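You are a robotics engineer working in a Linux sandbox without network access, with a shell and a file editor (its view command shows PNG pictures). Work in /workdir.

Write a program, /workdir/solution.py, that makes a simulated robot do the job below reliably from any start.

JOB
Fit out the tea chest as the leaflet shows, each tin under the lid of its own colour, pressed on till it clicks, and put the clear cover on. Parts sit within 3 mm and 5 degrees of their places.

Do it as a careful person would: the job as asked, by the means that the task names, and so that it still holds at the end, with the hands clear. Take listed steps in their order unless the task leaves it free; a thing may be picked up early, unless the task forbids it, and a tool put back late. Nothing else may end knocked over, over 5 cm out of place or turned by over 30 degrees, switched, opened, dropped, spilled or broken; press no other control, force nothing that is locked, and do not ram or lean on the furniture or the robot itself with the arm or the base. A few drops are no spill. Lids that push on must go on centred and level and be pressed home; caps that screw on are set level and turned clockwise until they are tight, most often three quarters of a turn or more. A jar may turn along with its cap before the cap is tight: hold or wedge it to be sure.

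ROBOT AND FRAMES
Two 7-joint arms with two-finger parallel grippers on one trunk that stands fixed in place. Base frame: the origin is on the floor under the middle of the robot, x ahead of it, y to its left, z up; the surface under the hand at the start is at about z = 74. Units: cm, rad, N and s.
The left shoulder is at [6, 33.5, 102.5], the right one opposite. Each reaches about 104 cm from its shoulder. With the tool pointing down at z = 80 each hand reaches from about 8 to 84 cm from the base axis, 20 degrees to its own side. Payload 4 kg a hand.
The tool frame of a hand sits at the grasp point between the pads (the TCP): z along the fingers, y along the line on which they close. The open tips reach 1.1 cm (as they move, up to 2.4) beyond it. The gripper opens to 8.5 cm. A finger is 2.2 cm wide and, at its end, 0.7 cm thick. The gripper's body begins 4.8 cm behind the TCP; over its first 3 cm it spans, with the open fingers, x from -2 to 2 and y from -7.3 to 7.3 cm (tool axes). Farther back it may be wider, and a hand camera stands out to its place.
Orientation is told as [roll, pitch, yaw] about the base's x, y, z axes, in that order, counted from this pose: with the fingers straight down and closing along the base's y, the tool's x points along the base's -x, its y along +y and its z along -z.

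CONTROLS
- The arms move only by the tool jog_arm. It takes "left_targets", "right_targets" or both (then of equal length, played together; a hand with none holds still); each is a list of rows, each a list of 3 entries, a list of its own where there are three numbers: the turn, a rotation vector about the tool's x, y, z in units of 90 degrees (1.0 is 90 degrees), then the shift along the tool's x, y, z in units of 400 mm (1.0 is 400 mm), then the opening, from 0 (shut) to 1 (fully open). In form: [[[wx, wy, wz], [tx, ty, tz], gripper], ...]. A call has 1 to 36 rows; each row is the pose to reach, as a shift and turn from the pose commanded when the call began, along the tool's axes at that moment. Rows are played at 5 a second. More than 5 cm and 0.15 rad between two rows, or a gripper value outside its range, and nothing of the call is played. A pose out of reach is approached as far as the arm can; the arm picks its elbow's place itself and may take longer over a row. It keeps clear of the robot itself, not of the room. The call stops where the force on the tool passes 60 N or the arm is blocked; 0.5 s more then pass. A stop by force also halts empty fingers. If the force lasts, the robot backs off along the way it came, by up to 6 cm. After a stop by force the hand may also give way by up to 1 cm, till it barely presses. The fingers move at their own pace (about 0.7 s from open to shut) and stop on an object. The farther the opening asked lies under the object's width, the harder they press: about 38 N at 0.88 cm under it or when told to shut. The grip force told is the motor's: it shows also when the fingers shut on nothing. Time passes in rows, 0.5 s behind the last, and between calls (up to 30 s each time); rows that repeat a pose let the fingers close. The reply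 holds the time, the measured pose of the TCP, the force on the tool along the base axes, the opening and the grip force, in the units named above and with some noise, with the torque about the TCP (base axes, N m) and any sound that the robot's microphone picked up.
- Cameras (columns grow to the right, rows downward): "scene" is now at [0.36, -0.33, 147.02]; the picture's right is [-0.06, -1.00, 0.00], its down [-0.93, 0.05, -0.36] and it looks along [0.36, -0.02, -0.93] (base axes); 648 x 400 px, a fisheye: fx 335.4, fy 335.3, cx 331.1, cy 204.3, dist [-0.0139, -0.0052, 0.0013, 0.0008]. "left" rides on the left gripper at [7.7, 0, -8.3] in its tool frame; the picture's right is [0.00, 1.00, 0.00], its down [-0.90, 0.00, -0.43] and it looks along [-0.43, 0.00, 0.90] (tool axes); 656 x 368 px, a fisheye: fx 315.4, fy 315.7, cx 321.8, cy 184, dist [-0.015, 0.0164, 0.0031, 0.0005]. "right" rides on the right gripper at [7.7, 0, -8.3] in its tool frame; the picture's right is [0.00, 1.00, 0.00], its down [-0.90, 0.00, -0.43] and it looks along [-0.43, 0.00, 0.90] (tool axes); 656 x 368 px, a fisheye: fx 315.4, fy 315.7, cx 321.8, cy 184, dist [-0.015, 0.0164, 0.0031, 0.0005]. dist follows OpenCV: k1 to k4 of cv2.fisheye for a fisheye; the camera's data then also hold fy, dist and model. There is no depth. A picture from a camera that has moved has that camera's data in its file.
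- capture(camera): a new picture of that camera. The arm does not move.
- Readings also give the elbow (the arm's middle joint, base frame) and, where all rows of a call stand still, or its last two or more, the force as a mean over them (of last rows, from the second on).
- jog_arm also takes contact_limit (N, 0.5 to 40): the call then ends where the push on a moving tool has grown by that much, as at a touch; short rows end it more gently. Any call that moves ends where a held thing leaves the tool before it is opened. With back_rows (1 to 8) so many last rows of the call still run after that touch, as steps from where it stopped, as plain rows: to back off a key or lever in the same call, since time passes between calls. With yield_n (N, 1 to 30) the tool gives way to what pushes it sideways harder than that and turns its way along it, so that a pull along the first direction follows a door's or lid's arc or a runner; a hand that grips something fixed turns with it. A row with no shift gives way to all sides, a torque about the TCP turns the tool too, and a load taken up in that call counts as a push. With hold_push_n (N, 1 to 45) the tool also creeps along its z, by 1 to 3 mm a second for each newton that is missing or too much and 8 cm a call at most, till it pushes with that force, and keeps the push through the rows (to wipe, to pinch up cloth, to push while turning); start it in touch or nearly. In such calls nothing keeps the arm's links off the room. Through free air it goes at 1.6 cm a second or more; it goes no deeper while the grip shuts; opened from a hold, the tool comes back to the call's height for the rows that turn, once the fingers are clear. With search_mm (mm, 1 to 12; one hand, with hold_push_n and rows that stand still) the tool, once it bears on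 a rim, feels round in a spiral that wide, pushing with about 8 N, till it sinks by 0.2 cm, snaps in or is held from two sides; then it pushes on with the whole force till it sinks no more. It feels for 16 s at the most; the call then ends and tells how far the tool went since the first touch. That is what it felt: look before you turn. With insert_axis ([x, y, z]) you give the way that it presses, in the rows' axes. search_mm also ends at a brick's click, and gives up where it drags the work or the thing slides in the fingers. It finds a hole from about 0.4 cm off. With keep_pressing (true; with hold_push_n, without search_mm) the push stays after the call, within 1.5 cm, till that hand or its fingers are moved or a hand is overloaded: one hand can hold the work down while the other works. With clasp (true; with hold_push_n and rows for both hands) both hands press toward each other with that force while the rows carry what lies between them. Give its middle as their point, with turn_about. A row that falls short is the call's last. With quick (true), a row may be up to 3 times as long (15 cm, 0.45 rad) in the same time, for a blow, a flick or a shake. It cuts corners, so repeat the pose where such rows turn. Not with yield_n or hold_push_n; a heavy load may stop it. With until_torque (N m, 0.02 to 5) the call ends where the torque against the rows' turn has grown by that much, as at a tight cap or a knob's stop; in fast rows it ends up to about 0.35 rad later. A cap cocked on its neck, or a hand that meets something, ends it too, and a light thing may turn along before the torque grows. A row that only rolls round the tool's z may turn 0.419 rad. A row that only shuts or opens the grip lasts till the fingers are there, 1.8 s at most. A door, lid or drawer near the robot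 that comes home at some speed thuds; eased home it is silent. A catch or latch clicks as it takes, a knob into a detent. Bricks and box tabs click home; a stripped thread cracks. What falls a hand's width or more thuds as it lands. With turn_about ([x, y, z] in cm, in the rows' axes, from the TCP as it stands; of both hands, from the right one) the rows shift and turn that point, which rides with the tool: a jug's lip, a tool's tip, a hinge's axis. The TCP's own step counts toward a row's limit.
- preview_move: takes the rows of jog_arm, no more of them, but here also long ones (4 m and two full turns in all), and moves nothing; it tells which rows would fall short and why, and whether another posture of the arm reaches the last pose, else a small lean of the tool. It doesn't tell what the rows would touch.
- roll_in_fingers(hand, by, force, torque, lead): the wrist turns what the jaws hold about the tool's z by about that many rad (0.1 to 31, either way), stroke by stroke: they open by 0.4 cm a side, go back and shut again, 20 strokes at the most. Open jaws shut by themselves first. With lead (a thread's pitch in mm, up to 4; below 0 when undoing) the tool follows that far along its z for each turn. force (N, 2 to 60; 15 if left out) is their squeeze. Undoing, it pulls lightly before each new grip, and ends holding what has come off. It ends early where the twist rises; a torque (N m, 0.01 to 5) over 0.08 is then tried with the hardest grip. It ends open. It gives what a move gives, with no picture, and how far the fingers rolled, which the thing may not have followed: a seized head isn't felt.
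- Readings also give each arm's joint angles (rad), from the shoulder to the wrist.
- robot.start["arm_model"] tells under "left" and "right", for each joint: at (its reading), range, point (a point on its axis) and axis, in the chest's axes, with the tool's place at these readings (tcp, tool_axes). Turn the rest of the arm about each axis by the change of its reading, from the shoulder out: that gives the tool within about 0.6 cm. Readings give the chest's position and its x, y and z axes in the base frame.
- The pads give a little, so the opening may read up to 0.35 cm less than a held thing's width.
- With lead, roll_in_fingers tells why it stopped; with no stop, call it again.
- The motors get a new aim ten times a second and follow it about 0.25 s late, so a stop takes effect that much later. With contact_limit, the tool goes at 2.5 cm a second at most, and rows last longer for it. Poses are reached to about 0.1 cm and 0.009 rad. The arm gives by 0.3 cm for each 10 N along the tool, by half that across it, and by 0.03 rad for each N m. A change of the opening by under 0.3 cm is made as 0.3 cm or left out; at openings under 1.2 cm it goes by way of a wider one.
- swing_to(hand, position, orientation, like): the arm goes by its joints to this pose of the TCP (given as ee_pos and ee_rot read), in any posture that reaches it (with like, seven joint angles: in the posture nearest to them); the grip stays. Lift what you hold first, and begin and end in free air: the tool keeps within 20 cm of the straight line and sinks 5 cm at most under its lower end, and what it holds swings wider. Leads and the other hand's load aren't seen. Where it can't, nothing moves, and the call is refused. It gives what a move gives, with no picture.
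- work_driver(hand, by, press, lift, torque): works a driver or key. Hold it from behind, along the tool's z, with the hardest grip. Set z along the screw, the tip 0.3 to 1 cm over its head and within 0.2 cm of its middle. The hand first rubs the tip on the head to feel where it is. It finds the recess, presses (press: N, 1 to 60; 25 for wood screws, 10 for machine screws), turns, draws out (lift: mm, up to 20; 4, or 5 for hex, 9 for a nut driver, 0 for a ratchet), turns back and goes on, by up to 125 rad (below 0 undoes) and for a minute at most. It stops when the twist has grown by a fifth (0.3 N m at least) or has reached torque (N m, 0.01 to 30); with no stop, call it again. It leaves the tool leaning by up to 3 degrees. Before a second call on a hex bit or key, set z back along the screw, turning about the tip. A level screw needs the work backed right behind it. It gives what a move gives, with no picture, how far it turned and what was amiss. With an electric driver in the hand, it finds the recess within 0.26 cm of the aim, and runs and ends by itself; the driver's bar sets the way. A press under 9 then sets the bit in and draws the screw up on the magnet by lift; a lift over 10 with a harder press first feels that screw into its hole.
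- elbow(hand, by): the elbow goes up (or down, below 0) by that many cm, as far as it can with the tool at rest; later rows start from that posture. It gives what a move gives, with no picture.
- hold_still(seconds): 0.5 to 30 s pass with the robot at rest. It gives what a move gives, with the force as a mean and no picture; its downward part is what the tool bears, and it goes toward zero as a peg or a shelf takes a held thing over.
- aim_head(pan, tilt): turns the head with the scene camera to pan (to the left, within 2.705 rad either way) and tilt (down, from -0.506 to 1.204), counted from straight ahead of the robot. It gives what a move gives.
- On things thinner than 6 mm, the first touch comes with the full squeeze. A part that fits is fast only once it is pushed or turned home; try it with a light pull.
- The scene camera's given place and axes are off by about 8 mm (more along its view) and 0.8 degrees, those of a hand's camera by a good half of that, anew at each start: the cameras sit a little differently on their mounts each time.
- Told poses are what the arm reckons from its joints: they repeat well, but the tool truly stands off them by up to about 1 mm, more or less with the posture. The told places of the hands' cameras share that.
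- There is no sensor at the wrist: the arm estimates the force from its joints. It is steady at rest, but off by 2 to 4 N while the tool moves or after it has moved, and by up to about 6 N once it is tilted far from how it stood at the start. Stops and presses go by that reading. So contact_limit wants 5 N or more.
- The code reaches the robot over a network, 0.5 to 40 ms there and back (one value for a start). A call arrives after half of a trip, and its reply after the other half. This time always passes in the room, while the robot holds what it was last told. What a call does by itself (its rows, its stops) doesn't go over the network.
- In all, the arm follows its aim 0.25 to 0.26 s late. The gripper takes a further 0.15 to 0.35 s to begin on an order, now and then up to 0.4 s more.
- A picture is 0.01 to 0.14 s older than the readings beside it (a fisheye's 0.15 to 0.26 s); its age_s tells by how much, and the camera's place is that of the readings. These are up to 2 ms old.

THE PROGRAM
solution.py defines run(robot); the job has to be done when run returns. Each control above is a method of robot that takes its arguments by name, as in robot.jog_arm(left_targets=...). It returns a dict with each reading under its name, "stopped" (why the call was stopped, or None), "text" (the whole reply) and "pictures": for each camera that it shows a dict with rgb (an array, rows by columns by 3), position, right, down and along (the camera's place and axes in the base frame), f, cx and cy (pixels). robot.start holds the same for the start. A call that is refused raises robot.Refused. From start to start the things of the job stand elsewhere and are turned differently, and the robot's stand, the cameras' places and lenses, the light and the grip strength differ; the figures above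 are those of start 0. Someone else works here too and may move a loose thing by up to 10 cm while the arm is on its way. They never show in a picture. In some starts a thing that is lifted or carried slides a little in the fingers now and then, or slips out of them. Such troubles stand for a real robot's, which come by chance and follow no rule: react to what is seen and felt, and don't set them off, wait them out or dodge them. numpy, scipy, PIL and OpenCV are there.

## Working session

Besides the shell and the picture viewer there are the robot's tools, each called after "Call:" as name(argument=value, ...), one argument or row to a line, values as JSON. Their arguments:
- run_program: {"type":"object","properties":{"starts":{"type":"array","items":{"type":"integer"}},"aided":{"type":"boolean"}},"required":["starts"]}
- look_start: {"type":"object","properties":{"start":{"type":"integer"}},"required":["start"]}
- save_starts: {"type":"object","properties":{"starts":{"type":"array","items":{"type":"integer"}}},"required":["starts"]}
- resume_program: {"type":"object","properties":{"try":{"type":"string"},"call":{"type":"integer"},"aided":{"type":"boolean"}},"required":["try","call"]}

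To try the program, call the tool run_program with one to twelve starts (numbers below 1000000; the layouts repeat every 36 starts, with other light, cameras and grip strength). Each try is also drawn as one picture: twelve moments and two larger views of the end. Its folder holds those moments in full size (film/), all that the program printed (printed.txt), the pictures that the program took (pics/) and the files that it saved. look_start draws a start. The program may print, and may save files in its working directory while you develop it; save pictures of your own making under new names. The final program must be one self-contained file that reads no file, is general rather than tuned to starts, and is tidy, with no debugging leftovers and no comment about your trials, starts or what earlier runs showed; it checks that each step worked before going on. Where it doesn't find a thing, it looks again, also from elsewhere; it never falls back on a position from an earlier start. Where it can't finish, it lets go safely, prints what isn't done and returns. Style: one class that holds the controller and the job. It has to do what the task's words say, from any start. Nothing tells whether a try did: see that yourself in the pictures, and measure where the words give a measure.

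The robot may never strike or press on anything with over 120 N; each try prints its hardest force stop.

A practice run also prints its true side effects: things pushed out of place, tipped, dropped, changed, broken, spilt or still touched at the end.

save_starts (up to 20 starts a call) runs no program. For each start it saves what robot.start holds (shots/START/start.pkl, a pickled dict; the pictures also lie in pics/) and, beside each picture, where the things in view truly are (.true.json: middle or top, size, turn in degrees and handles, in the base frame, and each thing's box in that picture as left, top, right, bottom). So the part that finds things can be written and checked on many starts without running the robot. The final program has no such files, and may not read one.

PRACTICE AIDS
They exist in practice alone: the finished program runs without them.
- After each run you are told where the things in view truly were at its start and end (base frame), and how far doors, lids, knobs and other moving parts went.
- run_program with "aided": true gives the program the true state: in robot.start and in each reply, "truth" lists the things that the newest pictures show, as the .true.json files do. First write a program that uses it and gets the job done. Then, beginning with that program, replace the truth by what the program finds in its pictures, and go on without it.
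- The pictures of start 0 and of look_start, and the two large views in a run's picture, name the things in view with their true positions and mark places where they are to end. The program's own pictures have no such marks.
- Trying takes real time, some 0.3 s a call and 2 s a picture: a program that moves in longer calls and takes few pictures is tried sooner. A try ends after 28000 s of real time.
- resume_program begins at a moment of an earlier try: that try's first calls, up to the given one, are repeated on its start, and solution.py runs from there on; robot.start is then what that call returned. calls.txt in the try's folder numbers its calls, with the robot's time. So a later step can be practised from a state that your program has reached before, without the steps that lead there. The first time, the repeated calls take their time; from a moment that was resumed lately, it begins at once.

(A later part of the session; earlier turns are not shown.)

Call:
run_program(
  starts=[90,91,92,93,94,95,108,110],
  aided=true,
)

```text
start 90: the program ran to its end; ended at 1454 s after 664 calls; force stops 0; side effects: none; picture: runs/037_start90/film.png
truly, at the start (base frame, cm): tea chest middle [57.5, 2.0, 76.1], turned -90.0 degrees; short divider middle [59.7, 33.4, 77.5], turned -84.0 degrees; short divider middle [62.7, 33.7, 77.5], turned -84.0 degrees; short divider middle [65.7, 34.0, 77.5], turned -84.0 degrees; long divider middle [68.7, 34.3, 77.5], turned -84.0 degrees; red tea tin middle [33.3, 42.1, 76.6], turned -41.0 degrees; green tea tin middle [40.6, 2.6, 76.6], turned -29.0 degrees; yellow tea tin middle [29.4, 14.1, 76.6], turned 61.0 degrees; blue tea tin middle [41.1, 24.6, 76.6], turned 51.0 degrees; white tea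 tin middle [54.0, 21.0, 76.6], turned 14.0 degrees; purple tea tin middle [51.7, 37.3, 76.6], turned -90.0 degrees; tea scoop middle [70.3, 3.8, 75.1], turned -165.0 degrees; clear chest cover middle [73.0, -42.4, 77.0], turned -174.0 degrees; red tin lid middle [51.8, -26.7, 74.6], turned -64.0 degrees; green tin lid middle [44.0, -47.9, 74.6], turned 145.0 degrees; yellow tin lid middle [57.6, -16.7, 74.6], turned 89.0 degrees
truly, at the end (base frame, cm): tea chest middle [57.5, 2.0, 76.1], turned -90.0 degrees; short divider middle [57.5, 7.6, 76.4], turned 180.0 degrees; short divider middle [57.6, 1.2, 76.4], turned 0.0 degrees; short divider middle [57.5, -5.4, 76.4], turned 0.0 degrees; long divider middle [57.5, 3.9, 76.4], turned -90.0 degrees; red tea tin middle [60.8, 11.0, 77.3], turned -84.0 degrees; green tea tin middle [60.9, 4.3, 77.3], turned -17.0 degrees; yellow tea tin middle [60.9, -2.1, 77.3], turned 101.0 degrees; blue tea tin middle [54.3, 11.0, 77.3], turned 62.0 degrees; white tea tin middle [54.4, 4.4, 77.3], turned 0.0 degrees; purple tea tin middle [54.4, -2.2, 77.3], turned -142.0 degrees; tea scoop middle [57.4, -8.2, 75.8], turned -90.0 degrees; clear chest cover middle [57.6, 1.9, 79.8], turned -90.0 degrees; red tin lid middle [60.8, 11.0, 79.6], turned -35.0 degrees; green tin lid middle [60.9, 4.3, 79.6], turned -158.0 degrees; yellow tin lid middle [60.9, -2.1, 79.6], turned 60.0 degrees
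The tea chest is fitted out.
calls 664 cpu 247 robot time 1453.7

start 91: the program ran to its end; ended at 2388 s after 945 calls; force stops 0; side effects: none; picture: runs/037_start91/film.png
truly, at the start (base frame, cm): tea chest middle [58.2, 13.8, 76.1], turned -88.0 degrees; short divider middle [66.0, 42.0, 77.5], turned -90.0 degrees; short divider middle [69.0, 42.0, 77.5], turned -90.0 degrees; short divider middle [72.0, 42.0, 77.5], turned -90.0 degrees; long divider middle [75.0, 42.0, 77.5], turned -90.0 degrees; red tea tin middle [42.4, 23.1, 76.6], turned 89.0 degrees; green tea tin middle [52.6, 44.2, 76.6], turned 118.0 degrees; yellow tea tin middle [61.2, 57.3, 76.6], turned -130.0 degrees; blue tea tin middle [33.5, 50.7, 76.6], turned -37.0 degrees; white tea tin middle [57.6, 32.9, 76.6], turned -85.0 degrees; purple tea tin middle [32.8, 39.6, 76.6], turned 60.0 degrees; tea scoop middle [39.7, 5.8, 75.1], turned -74.0 degrees; clear chest cover middle [77.8, -25.1, 77.0], turned -179.0 degrees; red tin lid middle [43.1, -13.0, 74.6], turned 98.0 degrees; green tin lid middle [58.3, -28.3, 74.6], turned 175.0 degrees; yellow tin lid middle [40.3, -30.3, 74.6], turned -127.0 degrees
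truly, at the end (base frame, cm): tea chest middle [67.0, 10.1, 76.1], turned -108.0 degrees; short divider middle [68.8, 15.4, 76.4], turned 163.0 degrees; short divider middle [66.8, 9.2, 76.4], turned 163.0 degrees; short divider middle [64.9, 3.0, 76.4], turned -18.0 degrees; long divider middle [67.7, 11.8, 76.4], turned -107.0 degrees; red tea tin middle [72.8, 17.6, 77.3], turned 58.0 degrees; green tea tin middle [67.2, 19.7, 77.3], turned 73.0 degrees; yellow tea tin middle [69.0, 5.0, 77.3], turned 147.0 degrees; blue tea tin middle [51.1, 23.6, 76.6], turned 160.0 degrees; white tea tin middle [64.7, 13.3, 77.3], turned -97.0 degrees; purple tea tin middle [62.8, 7.1, 77.3], turned 26.0 degrees; tea scoop middle [63.9, 0.5, 75.8], turned -108.0 degrees; clear chest cover middle [77.8, -25.1, 77.0], turned -179.0 degrees; red tin lid middle [72.8, 17.6, 79.6], turned 126.0 degrees; green tin lid middle [58.3, -28.3, 74.6], turned 175.0 degrees; yellow tin lid middle [69.0, 5.0, 79.6], turned -167.0 degrees
and type(s) for +: 'NoneType' and 'str'
Traceback (most recent call last):
TypeError: unsupported operand type(s) for +: 'NoneType' and 'str'
Stopped: unsupported operand type(s) for +: 'NoneType' and 'str'
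Not done: green tin, blue tin, green lid, blue lid, cover
calls 945 cpu 734 robot time 2388.4

start 92: the program ran to its end; ended at 2128 s after 838 calls; force stops 0; side effects: none; picture: runs/037_start92/film.png
truly, at the start (base frame, cm): tea chest middle [50.5, 9.0, 76.1], turned -3.0 degrees; short divider middle [64.4, 37.0, 77.5], turned -100.0 degrees; short divider middle [67.4, 36.5, 77.5], turned -100.0 degrees; short divider middle [70.3, 36.0, 77.5], turned -100.0 degrees; long divider middle [73.3, 35.5, 77.5], turned -100.0 degrees; red tea tin middle [71.7, 13.0, 76.6], turned -153.0 degrees; green tea tin middle [76.8, 51.9, 76.6], turned -142.0 degrees; yellow tea tin middle [46.9, 27.3, 76.6], turned 2.0 degrees; blue tea tin middle [66.3, 23.6, 76.6], turned 97.0 degrees; white tea tin middle [56.2, 25.5, 76.6], turned 71.0 degrees; purple tea tin middle [32.8, 31.3, 76.6], turned 114.0 degrees; tea scoop middle [61.9, -9.5, 75.1], turned -26.0 degrees; clear chest cover middle [76.6, -35.1, 77.0], turned -42.0 degrees; red tin lid middle [43.5, -15.1, 74.6], turned 67.0 degrees; green tin lid middle [52.8, -33.7, 74.6], turned 96.0 degrees; yellow tin lid middle [48.6, -5.7, 74.6], turned -142.0 degrees
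truly, at the end (base frame, cm): tea chest middle [50.5, 9.0, 76.1], turned -3.0 degrees; short divider middle [44.9, 9.2, 76.4], turned 87.0 degrees; short divider middle [51.4, 8.9, 76.4], turned -93.0 degrees; short divider middle [57.9, 8.6, 76.4], turned -93.0 degrees; long divider middle [48.7, 9.0, 76.4], turned -3.0 degrees; red tea tin middle [41.8, 12.5, 77.3], turned -119.0 degrees; green tea tin middle [48.3, 12.4, 77.3], turned -177.0 degrees; yellow tea tin middle [54.7, 12.0, 77.3], turned -9.0 degrees; blue tea tin middle [41.5, 6.2, 77.3], turned 75.0 degrees; white tea tin middle [48.0, 5.9, 77.3], turned 42.0 degrees; purple tea tin middle [54.5, 5.6, 77.3], turned 74.0 degrees; tea scoop middle [60.7, 8.4, 75.8], turned -2.0 degrees; clear chest cover middle [50.5, 9.0, 79.8], turned -3.0 degrees; red tin lid middle [41.8, 12.5, 79.6], turned 91.0 degrees; green tin lid middle [48.3, 12.4, 79.6], turned 146.0 degrees; yellow tin lid middle [54.7, 12.0, 79.6], turned -145.0 degrees
The tea chest is fitted out.
calls 838 cpu 588 robot time 2127.9

start 93: the program ran to its end; ended at 1264 s after 615 calls; force stops 0; side effects: none; picture: runs/037_start93/film.png
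truly, at the start (base frame, cm): tea chest middle [43.0, 12.9, 76.1], turned 77.0 degrees; short divider middle [65.6, 46.2, 77.5], turned -90.0 degrees; short divider middle [68.6, 46.2, 77.5], turned -90.0 degrees; short divider middle [71.6, 46.2, 77.5], turned -90.0 degrees; long divider middle [74.6, 46.2, 77.5], turned -90.0 degrees; red tea tin middle [53.1, 47.8, 76.6], turned -175.0 degrees; green tea tin middle [64.2, 62.1, 76.6], turned -35.0 degrees; yellow tea tin middle [38.4, 33.1, 76.6], turned 68.0 degrees; blue tea tin middle [34.9, 49.6, 76.6], turned -143.0 degrees; white tea tin middle [50.8, 37.6, 76.6], turned -114.0 degrees; purple tea tin middle [68.9, 33.1, 76.6], turned 157.0 degrees; tea scoop middle [67.8, 16.3, 75.1], turned 34.0 degrees; clear chest cover middle [84.8, -24.8, 77.0], turned -111.0 degrees; red tin lid middle [59.6, 0.7, 74.6], turned -51.0 degrees; green tin lid middle [50.1, -20.4, 74.6], turned 175.0 degrees; yellow tin lid middle [68.8, -1.1, 74.6], turned -3.0 degrees
truly, at the end (base frame, cm): tea chest middle [43.1, 12.9, 76.1], turned 77.0 degrees; short divider middle [41.8, 7.5, 76.4], turned 167.0 degrees; short divider middle [43.3, 13.8, 76.4], turned 167.0 degrees; short divider middle [44.8, 20.1, 76.4], turned -13.0 degrees; long divider middle [42.7, 11.1, 76.4], turned 76.0 degrees; red tea tin middle [37.9, 4.9, 77.3], turned 137.0 degrees; green tea tin middle [39.5, 11.3, 77.3], turned -94.0 degrees; yellow tea tin middle [41.0, 17.6, 77.3], turned 55.0 degrees; blue tea tin middle [44.3, 3.5, 77.3], turned 154.0 degrees; tea scoop middle [45.4, 22.8, 75.8], turned 78.0 degrees; clear chest cover middle [43.2, 12.8, 79.8], turned -103.0 degrees; red tin lid middle [37.9, 4.9, 79.6], turned -59.0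 degrees; green tin lid middle [39.5, 11.3, 79.6], turned -150.0 degrees; yellow tin lid middle [41.0, 17.6, 79.6], turned 30.0 degrees; blue tin lid middle [44.3, 3.5, 79.6], turned -142.0 degrees; white tin lid middle [45.6, 9.8, 79.6], turned -173.0 degrees
The tea chest is fitted out.
calls 615 cpu 188 robot time 1263.8

start 94: the program ran to its end; ended at 1847 s after 897 calls; force stops 0; side effects: none; picture: runs/037_start94/film.png
truly, at the start (base frame, cm): tea chest middle [57.5, 7.0, 76.1], turned -90.0 degrees; short divider middle [65.3, 38.1, 77.5], turned -92.0 degrees; short divider middle [68.3, 38.0, 77.5], turned -92.0 degrees; short divider middle [71.3, 37.9, 77.5], turned -92.0 degrees; long divider middle [74.3, 37.8, 77.5], turned -92.0 degrees; red tea tin middle [65.9, 26.0, 76.6], turned 81.0 degrees; green tea tin middle [48.1, 34.4, 76.6], turned -113.0 degrees; yellow tea tin middle [82.7, 38.3, 76.6], turned 108.0 degrees; blue tea tin middle [43.3, 11.5, 76.6], turned 105.0 degrees; white tea tin middle [46.9, 57.0, 76.6], turned 177.0 degrees; purple tea tin middle [57.8, 39.2, 76.6], turned -66.0 degrees; tea scoop middle [71.7, 12.9, 75.1], turned -145.0 degrees; clear chest cover middle [78.7, -35.5, 77.0], turned 162.0 degrees; red tin lid middle [29.4, -24.0, 74.6], turned 28.0 degrees; green tin lid middle [65.0, -12.5, 74.6], turned 129.0 degrees; yellow tin lid middle [54.0, -12.8, 74.6], turned 123.0 degrees
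truly, at the end (base frame, cm): tea chest middle [57.5, 7.0, 76.1], turned -90.0 degrees; short divider middle [57.5, 12.6, 76.4], turned 180.0 degrees; short divider middle [57.4, 6.1, 76.4], turned 0.0 degrees; short divider middle [57.4, -0.4, 76.4], turned 180.0 degrees; long divider middle [57.4, 8.9, 76.4], turned -90.0 degrees; yellow tea tin middle [60.9, 2.8, 77.3], turned 10.0 degrees; blue tea tin middle [54.4, 15.8, 77.3], turned 148.0 degrees; white tea tin middle [54.3, 9.3, 77.3], turned 111.0 degrees; purple tea tin middle [54.3, 2.9, 77.3], turned -107.0 degrees; tea scoop middle [57.4, -3.2, 75.8], turned -90.0 degrees; clear chest cover middle [57.6, 7.0, 79.8], turned -90.0 degrees; red tin lid middle [60.6, 15.6, 79.6], turned 82.0 degrees; green tin lid middle [60.8, 9.3, 79.6], turned 107.0 degrees; yellow tin lid middle [60.9, 2.8, 79.6], turned 119.0 degrees; blue tin lid middle [54.4, 15.8, 79.6], turned 65.0 degrees; white tin lid middle [54.3, 9.3, 79.6], turned -165.0 degrees
The tea chest is fitted out.
calls 897 cpu 356 robot time 1846.7

start 95: the program ran to its end; ended at 1458 s after 652 calls; force stops 0; side effects: none; picture: runs/037_start95/film.png
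truly, at the start (base frame, cm): tea chest middle [57.5, 2.0, 76.1], turned -90.0 degrees; short divider middle [56.9, 34.8, 77.5], turned -90.0 degrees; short divider middle [59.9, 34.8, 77.5], turned -90.0 degrees; short divider middle [62.9, 34.8, 77.5], turned -90.0 degrees; long divider middle [65.9, 34.8, 77.5], turned -90.0 degrees; red tea tin middle [70.7, 17.2, 76.6], turned -26.0 degrees; green tea tin middle [41.0, 26.6, 76.6], turned -69.0 degrees; yellow tea tin middle [50.5, 33.2, 76.6], turned -9.0 degrees; blue tea tin middle [56.4, 21.4, 76.6], turned -77.0 degrees; white tea tin middle [39.2, 36.2, 76.6], turned 136.0 degrees; purple tea tin middle [50.9, 47.8, 76.6], turned 142.0 degrees; tea scoop middle [72.8, 4.6, 75.1], turned 135.0 degrees; clear chest cover middle [83.8, -33.3, 77.0], turned 74.0 degrees; red tin lid middle [40.1, -6.3, 74.6], turned 104.0 degrees; green tin lid middle [39.8, -40.8, 74.6], turned 149.0 degrees; yellow tin lid middle [44.4, 3.2, 74.6], turned -166.0 degrees
truly, at the end (base frame, cm): tea chest middle [57.5, 2.0, 76.1], turned -90.0 degrees; short divider middle [57.5, 7.5, 76.4], turned 0.0 degrees; short divider middle [57.6, 1.0, 76.4], turned 180.0 degrees; short divider middle [57.5, -5.5, 76.4], turned 180.0 degrees; long divider middle [57.6, 3.7, 76.4], turned -90.0 degrees; red tea tin middle [60.8, 10.8, 77.3], turned -31.0 degrees; green tea tin middle [60.9, 4.3, 77.3], turned -88.0 degrees; yellow tea tin middle [60.8, -2.3, 77.3], turned 84.0 degrees; blue tea tin middle [54.4, 10.8, 77.3], turned -57.0 degrees; white tea tin middle [54.3, 4.3, 77.3], turned 94.0 degrees; purple tea tin middle [54.3, -2.2, 77.3], turned 87.0 degrees; tea scoop middle [57.4, -8.2, 75.8], turned -90.0 degrees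; clear chest cover middle [57.6, 2.0, 79.8], turned 90.0 degrees; red tin lid middle [60.9, 10.7, 79.7], turned 109.0 degrees; green tin lid middle [60.9, 4.3, 79.6], turned -169.0 degrees; yellow tin lid middle [60.8, -2.3, 79.6], turned 171.0 degrees
Traceback SWING call 78
The tea chest is fitted out.
calls 652 cpu 256 robot time 1457.9

start 108: the program ran to its end; ended at 1679 s after 764 calls; force stops 0; side effects: none; picture: runs/037_start108/film.png
truly, at the start (base frame, cm): tea chest middle [50.7, 1.6, 76.1], turned -79.0 degrees; short divider middle [61.6, 26.9, 77.5], turned -91.0 degrees; short divider middle [64.6, 26.8, 77.5], turned -91.0 degrees; short divider middle [67.6, 26.8, 77.5], turned -91.0 degrees; long divider middle [70.6, 26.7, 77.5], turned -91.0 degrees; red tea tin middle [56.4, 53.4, 76.6], turned -93.0 degrees; green tea tin middle [30.5, 16.1, 76.6], turned 10.0 degrees; yellow tea tin middle [28.3, 40.9, 76.6], turned 19.0 degrees; blue tea tin middle [50.2, 34.6, 76.6], turned -108.0 degrees; white tea tin middle [54.9, 22.3, 76.6], turned 67.0 degrees; purple tea tin middle [56.4, 44.7, 76.6], turned 112.0 degrees; tea scoop middle [69.8, 6.8, 75.1], turned -161.0 degrees; clear chest cover middle [79.7, -35.8, 77.0], turned 78.0 degrees; red tin lid middle [45.9, -39.9, 74.6], turned -133.0 degrees; green tin lid middle [62.5, -49.6, 74.6], turned 58.0 degrees; yellow tin lid middle [41.2, -23.0, 74.6], turned 61.0 degrees
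truly, at the end (base frame, cm): tea chest middle [50.7, 1.6, 76.1], turned -79.0 degrees; short divider middle [49.6, 7.1, 76.4], turned -169.0 degrees; short divider middle [50.9, 0.8, 76.4], turned -169.0 degrees; short divider middle [52.1, -5.7, 76.4], turned 11.0 degrees; long divider middle [50.4, 3.5, 76.4], turned -79.0 degrees; red tea tin middle [52.2, 10.8, 77.3], turned -102.0 degrees; green tea tin middle [53.5, 4.6, 77.3], turned -149.0 degrees; yellow tea tin middle [54.8, -1.8, 77.3], turned 165.0 degrees; blue tea tin middle [45.8, 9.7, 77.3], turned -145.0 degrees; white tea tin middle [47.1, 3.2, 77.3], turned 48.0 degrees; purple tea tin middle [48.4, -3.2, 77.3], turned 170.0 degrees; tea scoop middle [52.6, -8.4, 75.8], turned -79.0 degrees; clear chest cover middle [50.7, 1.6, 79.8], turned 101.0 degrees; red tin lid middle [52.2, 10.8, 79.6], turned -85.0 degrees; green tin lid middle [53.5, 4.6, 79.6], turned 114.0 degrees; yellow tin lid middle [54.8, -1.8, 79.6], turned 71.0 degrees
The tea chest is fitted out.
calls 764 cpu 348 robot time 1679.2

start 110: the program ran to its end; ended at 752 s after 416 calls; force stops 0; side effects: none; picture: runs/037_start110/film.png
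truly, at the start (base frame, cm): tea chest middle [56.7, 1.7, 76.1], turned -91.0 degrees; short divider middle [59.9, 35.2, 77.5], turned -90.0 degrees; short divider middle [62.9, 35.2, 77.5], turned -90.0 degrees; short divider middle [65.9, 35.2, 77.5], turned -90.0 degrees; long divider middle [68.9, 35.3, 77.5], turned -90.0 degrees; red tea tin middle [47.1, 23.6, 76.6], turned 65.0 degrees; green tea tin middle [71.2, 11.4, 76.6], turned 95.0 degrees; yellow tea tin middle [32.4, 32.0, 76.6], turned 28.0 degrees; blue tea tin middle [35.5, 12.5, 76.6], turned -63.0 degrees; white tea tin middle [74.0, 2.0, 76.6], turned 16.0 degrees; purple tea tin middle [41.9, 39.3, 76.6], turned 105.0 degrees; tea scoop middle [61.4, -18.1, 75.1], turned 47.0 degrees; clear chest cover middle [79.5, -40.1, 77.0], turned 153.0 degrees; red tin lid middle [39.7, -33.2, 74.6], turned 17.0 degrees; green tin lid middle [48.4, -41.4, 74.6], turned 162.0 degrees; yellow tin lid middle [49.5, -18.5, 74.6], turned -90.0 degrees
truly, at the end (base frame, cm): tea chest middle [56.7, 1.7, 76.1], turned -91.0 degrees; short divider middle [56.8, 7.2, 76.4], turned 179.0 degrees; short divider middle [56.7, 0.7, 76.4], turned -1.0 degrees; short divider middle [56.7, -5.8, 76.4], turned 179.0 degrees; long divider middle [56.8, 3.6, 76.4], turned -91.0 degrees; red tea tin middle [60.2, 10.6, 77.3], turned 70.0 degrees; green tea tin middle [60.1, 4.0, 77.3], turned 88.0 degrees; yellow tea tin middle [59.8, -2.5, 77.3], turned 0.0 degrees; blue tea tin middle [53.7, 10.6, 77.3], turned -52.0 degrees; white tea tin middle [53.6, 4.1, 77.3], turned 25.0 degrees; purple tea tin middle [53.4, -2.4, 77.3], turned 56.0 degrees; tea scoop middle [56.4, -8.4, 75.8], turned -91.0 degrees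; clear chest cover middle [56.8, 1.7, 79.8], turned -91.0 degrees; red tin lid middle [60.2, 10.6, 79.6], turned 53.0 degrees; green tin lid middle [60.1, 4.0, 79.6], turned -158.0 degrees; yellow tin lid middle [59.8, -2.5, 79.6], turned -101.0 degrees
The tea chest is fitted out.
calls 416 cpu 72 robot time 752.4
```

```bash
cd /workdir; dev/sum.sh 037_start91 | cut -c1-170 | head -50
```

```text
#### 037_start91
   LOST short divider call 67 at (58.42 6.45 89.13 | 1.6 -0.1 179.8)
   FOUND short divider call 95 tilt 88 (60.64 9.12 77.05 | 11.1 -18.5 88.0) err[ 0.04  0.05 -0.1 ] 0.1deg truetilt 87
   FETCH left cost 6.3 w3.4 o5.8 g0.0 z[ 0.07 -0.02 -1.  ] pass 1.0
   FOUND short divider call 121 tilt 0 (31.08 -6.30 74.00 | 104.8 0.0 0.0) err[-0.02 -0.    0.  ] -0.2deg
   LOST green tin call 190 at (61.39 16.32 90.98 | 47.0 -0.1 -179.9)
   FOUND green tin call 198 tilt 90 (53.35 22.59 76.58 | 1.9 90.0 0.0) err[ 1.05  0.08 -0.72] truetilt 90
   SHOVE left cost 10.0 from [58.18 26.4  80.54] z[ 0.  0. -1.] by [-1.29 -4.83]
   FOUND green tin call 210 tilt 90 (52.33 19.67 76.58 | -174.3 90.0 180.0) err[ 1.02  0.13 -0.72] truetilt 90
   FETCH left cost 5.2 w5.05 o7.4 g1.0 z[-0.5  -0.05 -0.87]
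   MISSED green tin call 213
   FOUND green tin call 221 tilt 93 (52.29 19.72 77.18 | -175.6 87.5 180.0) err[ 0.98  0.12 -0.24] truetilt 90
   SHOVE left cost 2.8 from [51.17 22.93 81.04] z[ 0.  0. -1.] by [ 4.6 -4.6]
   FOUND green tin call 233 tilt 86 (53.09 19.25 76.98 | 4.0 85.6 0.0) err[ 1.28  0.13 -0.12] truetilt 90
   FETCH left cost 2.7 w5.05 o7.4 g1.8 z[-0.43 -0.03 -0.9 ]
   MISSED green tin call 236
   FOUND green tin call 244 tilt 86 (53.13 19.20 76.92 | 3.5 85.7 0.0) err[ 1.32  0.06 -0.18] truetilt 90
   FETCH left cost 5.7 w5.05 o7.4 g1.8 z[-0.43 -0.03 -0.9 ]
   MISSED green tin call 247
   FOUND green tin call 255 tilt 86 (53.09 19.22 76.97 | 4.6 86.3 0.0) err[ 1.28  0.13 -0.17] truetilt 90
   SHOVE left cost 2.5 from [51.37 23.53 81.14] z[ 0.  0. -1.] by [ 4.95 -4.95]
   FOUND green tin call 267 tilt 87 (53.13 19.11 77.01 | 4.2 86.8 0.0) err[ 1.21  0.   -0.14] truetilt 90
   FETCH right cost 6.0 w5.05 o7.4 g0.0 z[ 0.06  0.   -1.  ] pass 0.8
   MISSED green tin call 272
   FOUND green tin call 282 tilt 85 (53.18 19.23 76.94 | 3.8 85.3 0.0) err[ 1.26  0.1  -0.15] truetilt 90
   FETCH left cost 6.5 w5.05 o7.4 g1.8 z[-0.43 -0.03 -0.9 ]
   MISSED green tin call 285
   FOUND green tin call 293 tilt 85 (53.17 19.16 76.95 | 4.4 85.2 0.0) err[ 1.26  0.06 -0.14] truetilt 90
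   SHOVE left cost 2.3 from [51.49 21.94 81.18] z[ 0.  0. -1.] by [ 4.33 -2.5 ]
   FOUND green tin call 305 tilt 85 (55.49 18.44 76.95 | 1.2 84.7 0.0) err[ 1.28 -0.   -0.11] truetilt 90
   FETCH left cost 8.2 w5.2 o7.6 g2.9 z[ 0.08  0.26 -0.96] pass 0.5
   MISSED green tin call 310
   FOUND green tin call 318 tilt 77 (57.65 18.77 76.82 | -0.1 76.8 0.0) err[1.69 0.06 0.12] truetilt 90
   FETCH left cost 9.5 w5.2 o7.6 g3.4 z[ 0.22  0.26 -0.94] pass 0.5
   MISSED green tin call 324
   FOUND green tin call 332 tilt 68 (59.79 19.08 76.88 | -2.5 68.2 -0.0) err[2.   0.18 0.54] truetilt 90
   SHOVE left cost -1.4 from [56.9  18.67 82.1 ] z[ 0.  0. -1.] by [11.5  0. ]
   FOUND green tin call 344 tilt 70 (59.77 19.07 76.88 | -3.5 69.7 0.0) err[1.91 0.12 0.49] truetilt 90
   FETCH left cost 10.1 w5.2 o7.6 g3.4 z[ 0.35 -0.02 -0.94] pass 0.5
   MISSED green tin call 350
   FOUND green tin call 358 tilt 75 (61.11 18.72 76.51 | -5.4 74.9 -0.0) err[ 1.81 -0.21 -0.11] truetilt 90
   FETCH left cost 10.6 w5.2 o7.6 g3.4 z[ 0.28  0.23 -0.93] pass 0.5
   MISSED green tin call 364
   FOUND green tin call 372 tilt 77 (62.78 18.65 76.56 | -8.0 76.5 0.0) err[ 1.69 -0.31 -0.13] truetilt 90
   SHOVE left cost -2.2 from [62.99 15.22 81.35] z[ 0.  0. -1.] by [7.07 7.07]
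   FOUND green tin call 384 tilt 82 (62.73 19.66 76.81 | -13.1 82.0 0.0) err[ 1.34 -0.32 -0.13] truetilt 90
   FETCH right cost 10.5 w5.2 o7.6 g3.4 z[ 0.26  0.67 -0.7 ] pass 0.6
   MISSED green tin call 390
   FOUND green tin call 399 tilt 76 (64.11 19.77 76.57 | -13.4 75.8 0.0) err[ 1.67 -0.51 -0.09] truetilt 90
   FETCH left cost 9.9 w5.05 o7.4 g1.8 z[ 0.17 -0.31 -0.94] pass 3.2
```

```bash
cd /workdir; grep -A60 "^=== inspect" runs/037_start94/log.txt | grep "offset" | head -3;  grep "offset red lid\|^===.*lid" runs/037_start94/log.txt | head; dev/sum.sh 037_start92 | cut -c1-150 | grep -v "FETCH" | head -48
```

```text
    offset red lid 0.04,+0.05 (-8.81 3.26 4.85 | -135.0 -0.0 0.0)
    offset green lid 0.03,+0.05 (-2.34 3.27 4.85 | -45.0 -0.0 0.0)
    offset yellow lid 0.11,+0.04 (4.18 3.36 4.85 | -45.0 -0.0 0.0)
=== red lid (call 333)
    offset red lid 0.20,+0.05 (-8.67 3.33 4.85 | -135.0 -0.0 0.0)
    offset red lid 0.04,+0.04 (-8.81 3.25 4.85 | -135.0 -0.0 0.0)
=== green lid (call 391)
=== yellow lid (call 424)
=== blue lid (call 444)
=== white lid (call 476)
=== purple lid (call 508)
    offset red lid 0.04,+0.05 (-8.81 3.26 4.85 | -135.0 -0.0 0.0)
#### 037_start92
   LOST short divider call 35 at (48.87 14.59 90.29 | 85.9 0.1 180.0)
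   FOUND short divider call 51 tilt 90 (53.22 23.81 74.25 | -99.9 -0.0 90.0) err[ 0.04 -0.1   0.05] 0.1deg truetilt 90
   FOUND short divider call 77 tilt 0 (31.18 -7.48 74.00 | 104.7 0.0 0.0) err[-0.12 -0.08  0.  ] -0.3deg
   LOST short divider call 106 at (62.49 28.22 90.46 | -97.6 -0.0 180.0)
   FOUND short divider call 122 tilt 4 (67.13 36.45 76.05 | 79.8 0.2 3.8) err[-0.05 -0.06  0.24] -0.2deg
   LOST short divider call 146 at (67.52 29.83 90.25 | -98.6 0.1 179.9)
   FOUND short divider call 154 tilt 106 (69.67 35.91 77.02 | -100.8 0.1 -105.7) err[-0.22 -0.2  -1.04] -0.8deg truetilt 67
   SHOVE left cost 2.1 from [69.43 27.84 79.41] z[ 0.  0. -1.] by [-2.59  9.66]
   FOUND short divider call 167 tilt 112 (70.19 38.37 77.11 | 79.3 -2.6 112.0) err[-0.16  0.11 -1.03] -0.7deg truetilt 70
   SHOVE left cost 3.5 from [69.99 32.51 79.6 ] z[ 0.34  0.03 -0.94] by [ 0.  11.5]
   FOUND short divider call 180 tilt 107 (70.03 37.68 77.07 | -100.5 0.2 -107.2) err[-0.27 -0.71 -0.94] -0.5deg truetilt 70
   SHOVE left cost 1.8 from [69.81 29.62 79.44] z[ 0.  0. -1.] by [-2.59  9.66]
   FOUND short divider call 192 tilt 108 (70.25 39.14 76.91 | 78.5 -5.6 107.6) err[-0.15 -0.04 -1.1 ] -0.5deg truetilt 70
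   SHOVE left cost 1.1 from [71.14 37.85 79.53] z[ 0.34  0.03 -0.94] by [-2.59  9.66]
   FOUND short divider call 204 tilt 108 (70.13 38.50 76.82 | 78.2 -6.1 108.5) err[-0.28 -0.67 -1.12] -0.8deg truetilt 70
   SHOVE left cost 1.4 from [70.83 36.41 79.5 ] z[ 0.  0. -1.] by [ 0.  11.5]
   FOUND short divider call 216 tilt 108 (70.15 38.56 76.90 | -101.9 6.6 -108.4) err[-0.36 -0.62 -1.03] -0.9deg truetilt 71
   SHOVE left cost 0.3 from [71.04 37.26 79.54] z[ 0.34  0.03 -0.94] by [-2.59  9.66]
   FOUND short divider call 229 tilt 106 (70.22 39.21 76.84 | 78.1 -5.8 105.8) err[-0.27 -0.18 -1.13] -1.9deg truetilt 70
   SHOVE left cost 2.0 from [71.08 37.87 79.54] z[ 0.  0. -1.] by [ 0.  11.5]
   FOUND short divider call 240 tilt 109 (70.34 39.36 76.98 | 78.5 -6.7 109.1) err[-0.18  0.   -1.07] -0.5deg truetilt 70
   SHOVE left cost -0.0 from [71.23 38.07 79.62] z[ 0.34  0.03 -0.94] by [-2.59  9.66]
   FOUND short divider call 253 tilt 112 (70.35 39.25 77.11 | 78.2 -6.0 112.5) err[-0.2  -0.11 -1.04] -0.8deg truetilt 70
   SHOVE left cost 2.7 from [70.74 36.39 79.78] z[ 0.34  0.03 -0.94] by [ 0.  11.5]
   FOUND short divider call 273 tilt 112 (70.27 38.89 77.05 | 78.5 -5.0 111.9) err[-0.27 -0.58 -1.09] -1.5deg truetilt 70
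   SHOVE left cost 2.7 from [70.67 35.3  79.57] z[ 0.  0. -1.] by [ 0.  11.5]
   FOUND short divider call 285 tilt 88 (73.37 38.55 76.08 | 79.0 -6.8 -88.4) err[-0.4  -0.33 -1.27] -0.0deg truetilt 71
   MISSED short divider call 291
   FOUND short divider call 299 tilt 93 (68.41 39.25 76.91 | -106.5 6.3 -92.9) err[-0.06 -0.13 -0.18] 0.5deg truetilt 91
   SHOVE left cost 6.4 from [70.49 33.7  79.25] z[ 0.  0. -1.] by [-2.75  4.76]
   FOUND short divider call 311 tilt 90 (68.20 39.80 76.97 | -106.3 7.9 -89.5) err[ 0.03 -0.08 -0.01] -0.3deg truetilt 91
   FOUND short divider call 337 tilt 0 (31.13 -7.42 74.00 | -134.9 0.0 -0.0) err[-0.17 -0.12  0.  ] 0.1deg
   LOST red tin call 382 at (65.12 12.85 92.36 | -31.2 -0.1 -180.0)
   FOUND red tin call 398 tilt 90 (72.45 7.95 76.58 | 10.3 90.0 0.0) err[ 0.01 -0.08 -0.02] truetilt 90
   FOUND red tin call 424 tilt 0 (33.68 -7.39 74.00 | -159.9 0.0 -0.0) err[-0.02 -0.09  0.  ]
   LOST purple tin call 529 at (35.88 30.92 92.29 | -24.9 0.1 -179.8)
   FOUND purple tin call 537 tilt 0 (32.21 31.25 74.00 | -176.2 0.0 -0.0) err[ 0.01 -0.05  0.  ]
   LOST white lid call 670 at (71.68 0.51 88.36 | 47.6 -5.7 -179.9)
   FOUND white lid call 679 tilt 0 (71.54 0.44 74.00 | -41.6 0.0 0.0)
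   LOST scoop call 740 at (60.20 -3.70 90.30 | 75.3 2.5 178.2)
   FOUND scoop call 756 tilt 87 (60.47 -9.87 75.02 | 134.6 -5.1 -87.0) err[-0.31  0.05 -0.02] 89.6deg truetilt 90
   MISSED scoop call 761
   FOUND scoop call 769 tilt 88 (60.61 -9.93 75.04 | 133.3 -5.0 -87.7) err[-0.19 -0.09 -0.01] 89.3deg truetilt 90
   FOUND scoop call 794 tilt 0 (48.52 -12.47 74.00 | -90.2 0.0 -0.0) err[-0.08 -0.17  0.  ] -0.2deg
  short@27 L18 PD1 .03; short@97 L13 .07; short@138 L66 PD1 .05; red tin@374 L18 PD1 .13; green tin@444 L6 .17/.02; purple tin@521 L9 .12; red lid@553
```

```bash
cd /workdir; ls; ls dev; wc -l dev/job.py; ls runs | tail -20
```

```text
dev
pics
runs
shots
solution.py
start0
a.png
b.png
ba.py
ba_x.pkl
base.py
ed.py
grid.py
hook.py
job.py
job_v1.py
job_v10.py
job_v11.py
job_v2.py
job_v3.py
job_v4.py
job_v5.py
job_v6.py
job_v7.py
job_v8.py
job_v9.py
mk.py
off.py
s.png
sheet.py
show.py
sum.sh
t1.py
t10.py
t11.py
t12.py
t13.py
t14.py
t15.py
t16.py
t17.py
t18.py
t19.py
t2.py
t20.py
t21.py
t22.py
t23.py
t24.py
t25.py
t26.py
t27.py
t28.py
t29.py
t3.py
t30.py
t31.py
t32.py
t33.py
t34.py
t35.py
t36.py
t37.py
t38.py
t39.py
t4.py
t40.py
t41.py
t42.py
t43.py
t44.py
t45.py
t46.py
t47.py
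t5.py
t6.py
t7.py
t8.py
t9.py
vis.py
x1.py
x2.py
x3.py
x4.py
x5.py
x6.py
1774 dev/job.py
034_start78
034_start79
034_start80
035_start81
035_start82
035_start83
035_start84
035_start85
035_start86
035_start88
035_start89
036_start86
037_start108
037_start110
037_start90
037_start91
037_start92
037_start93
037_start94
037_start95
```

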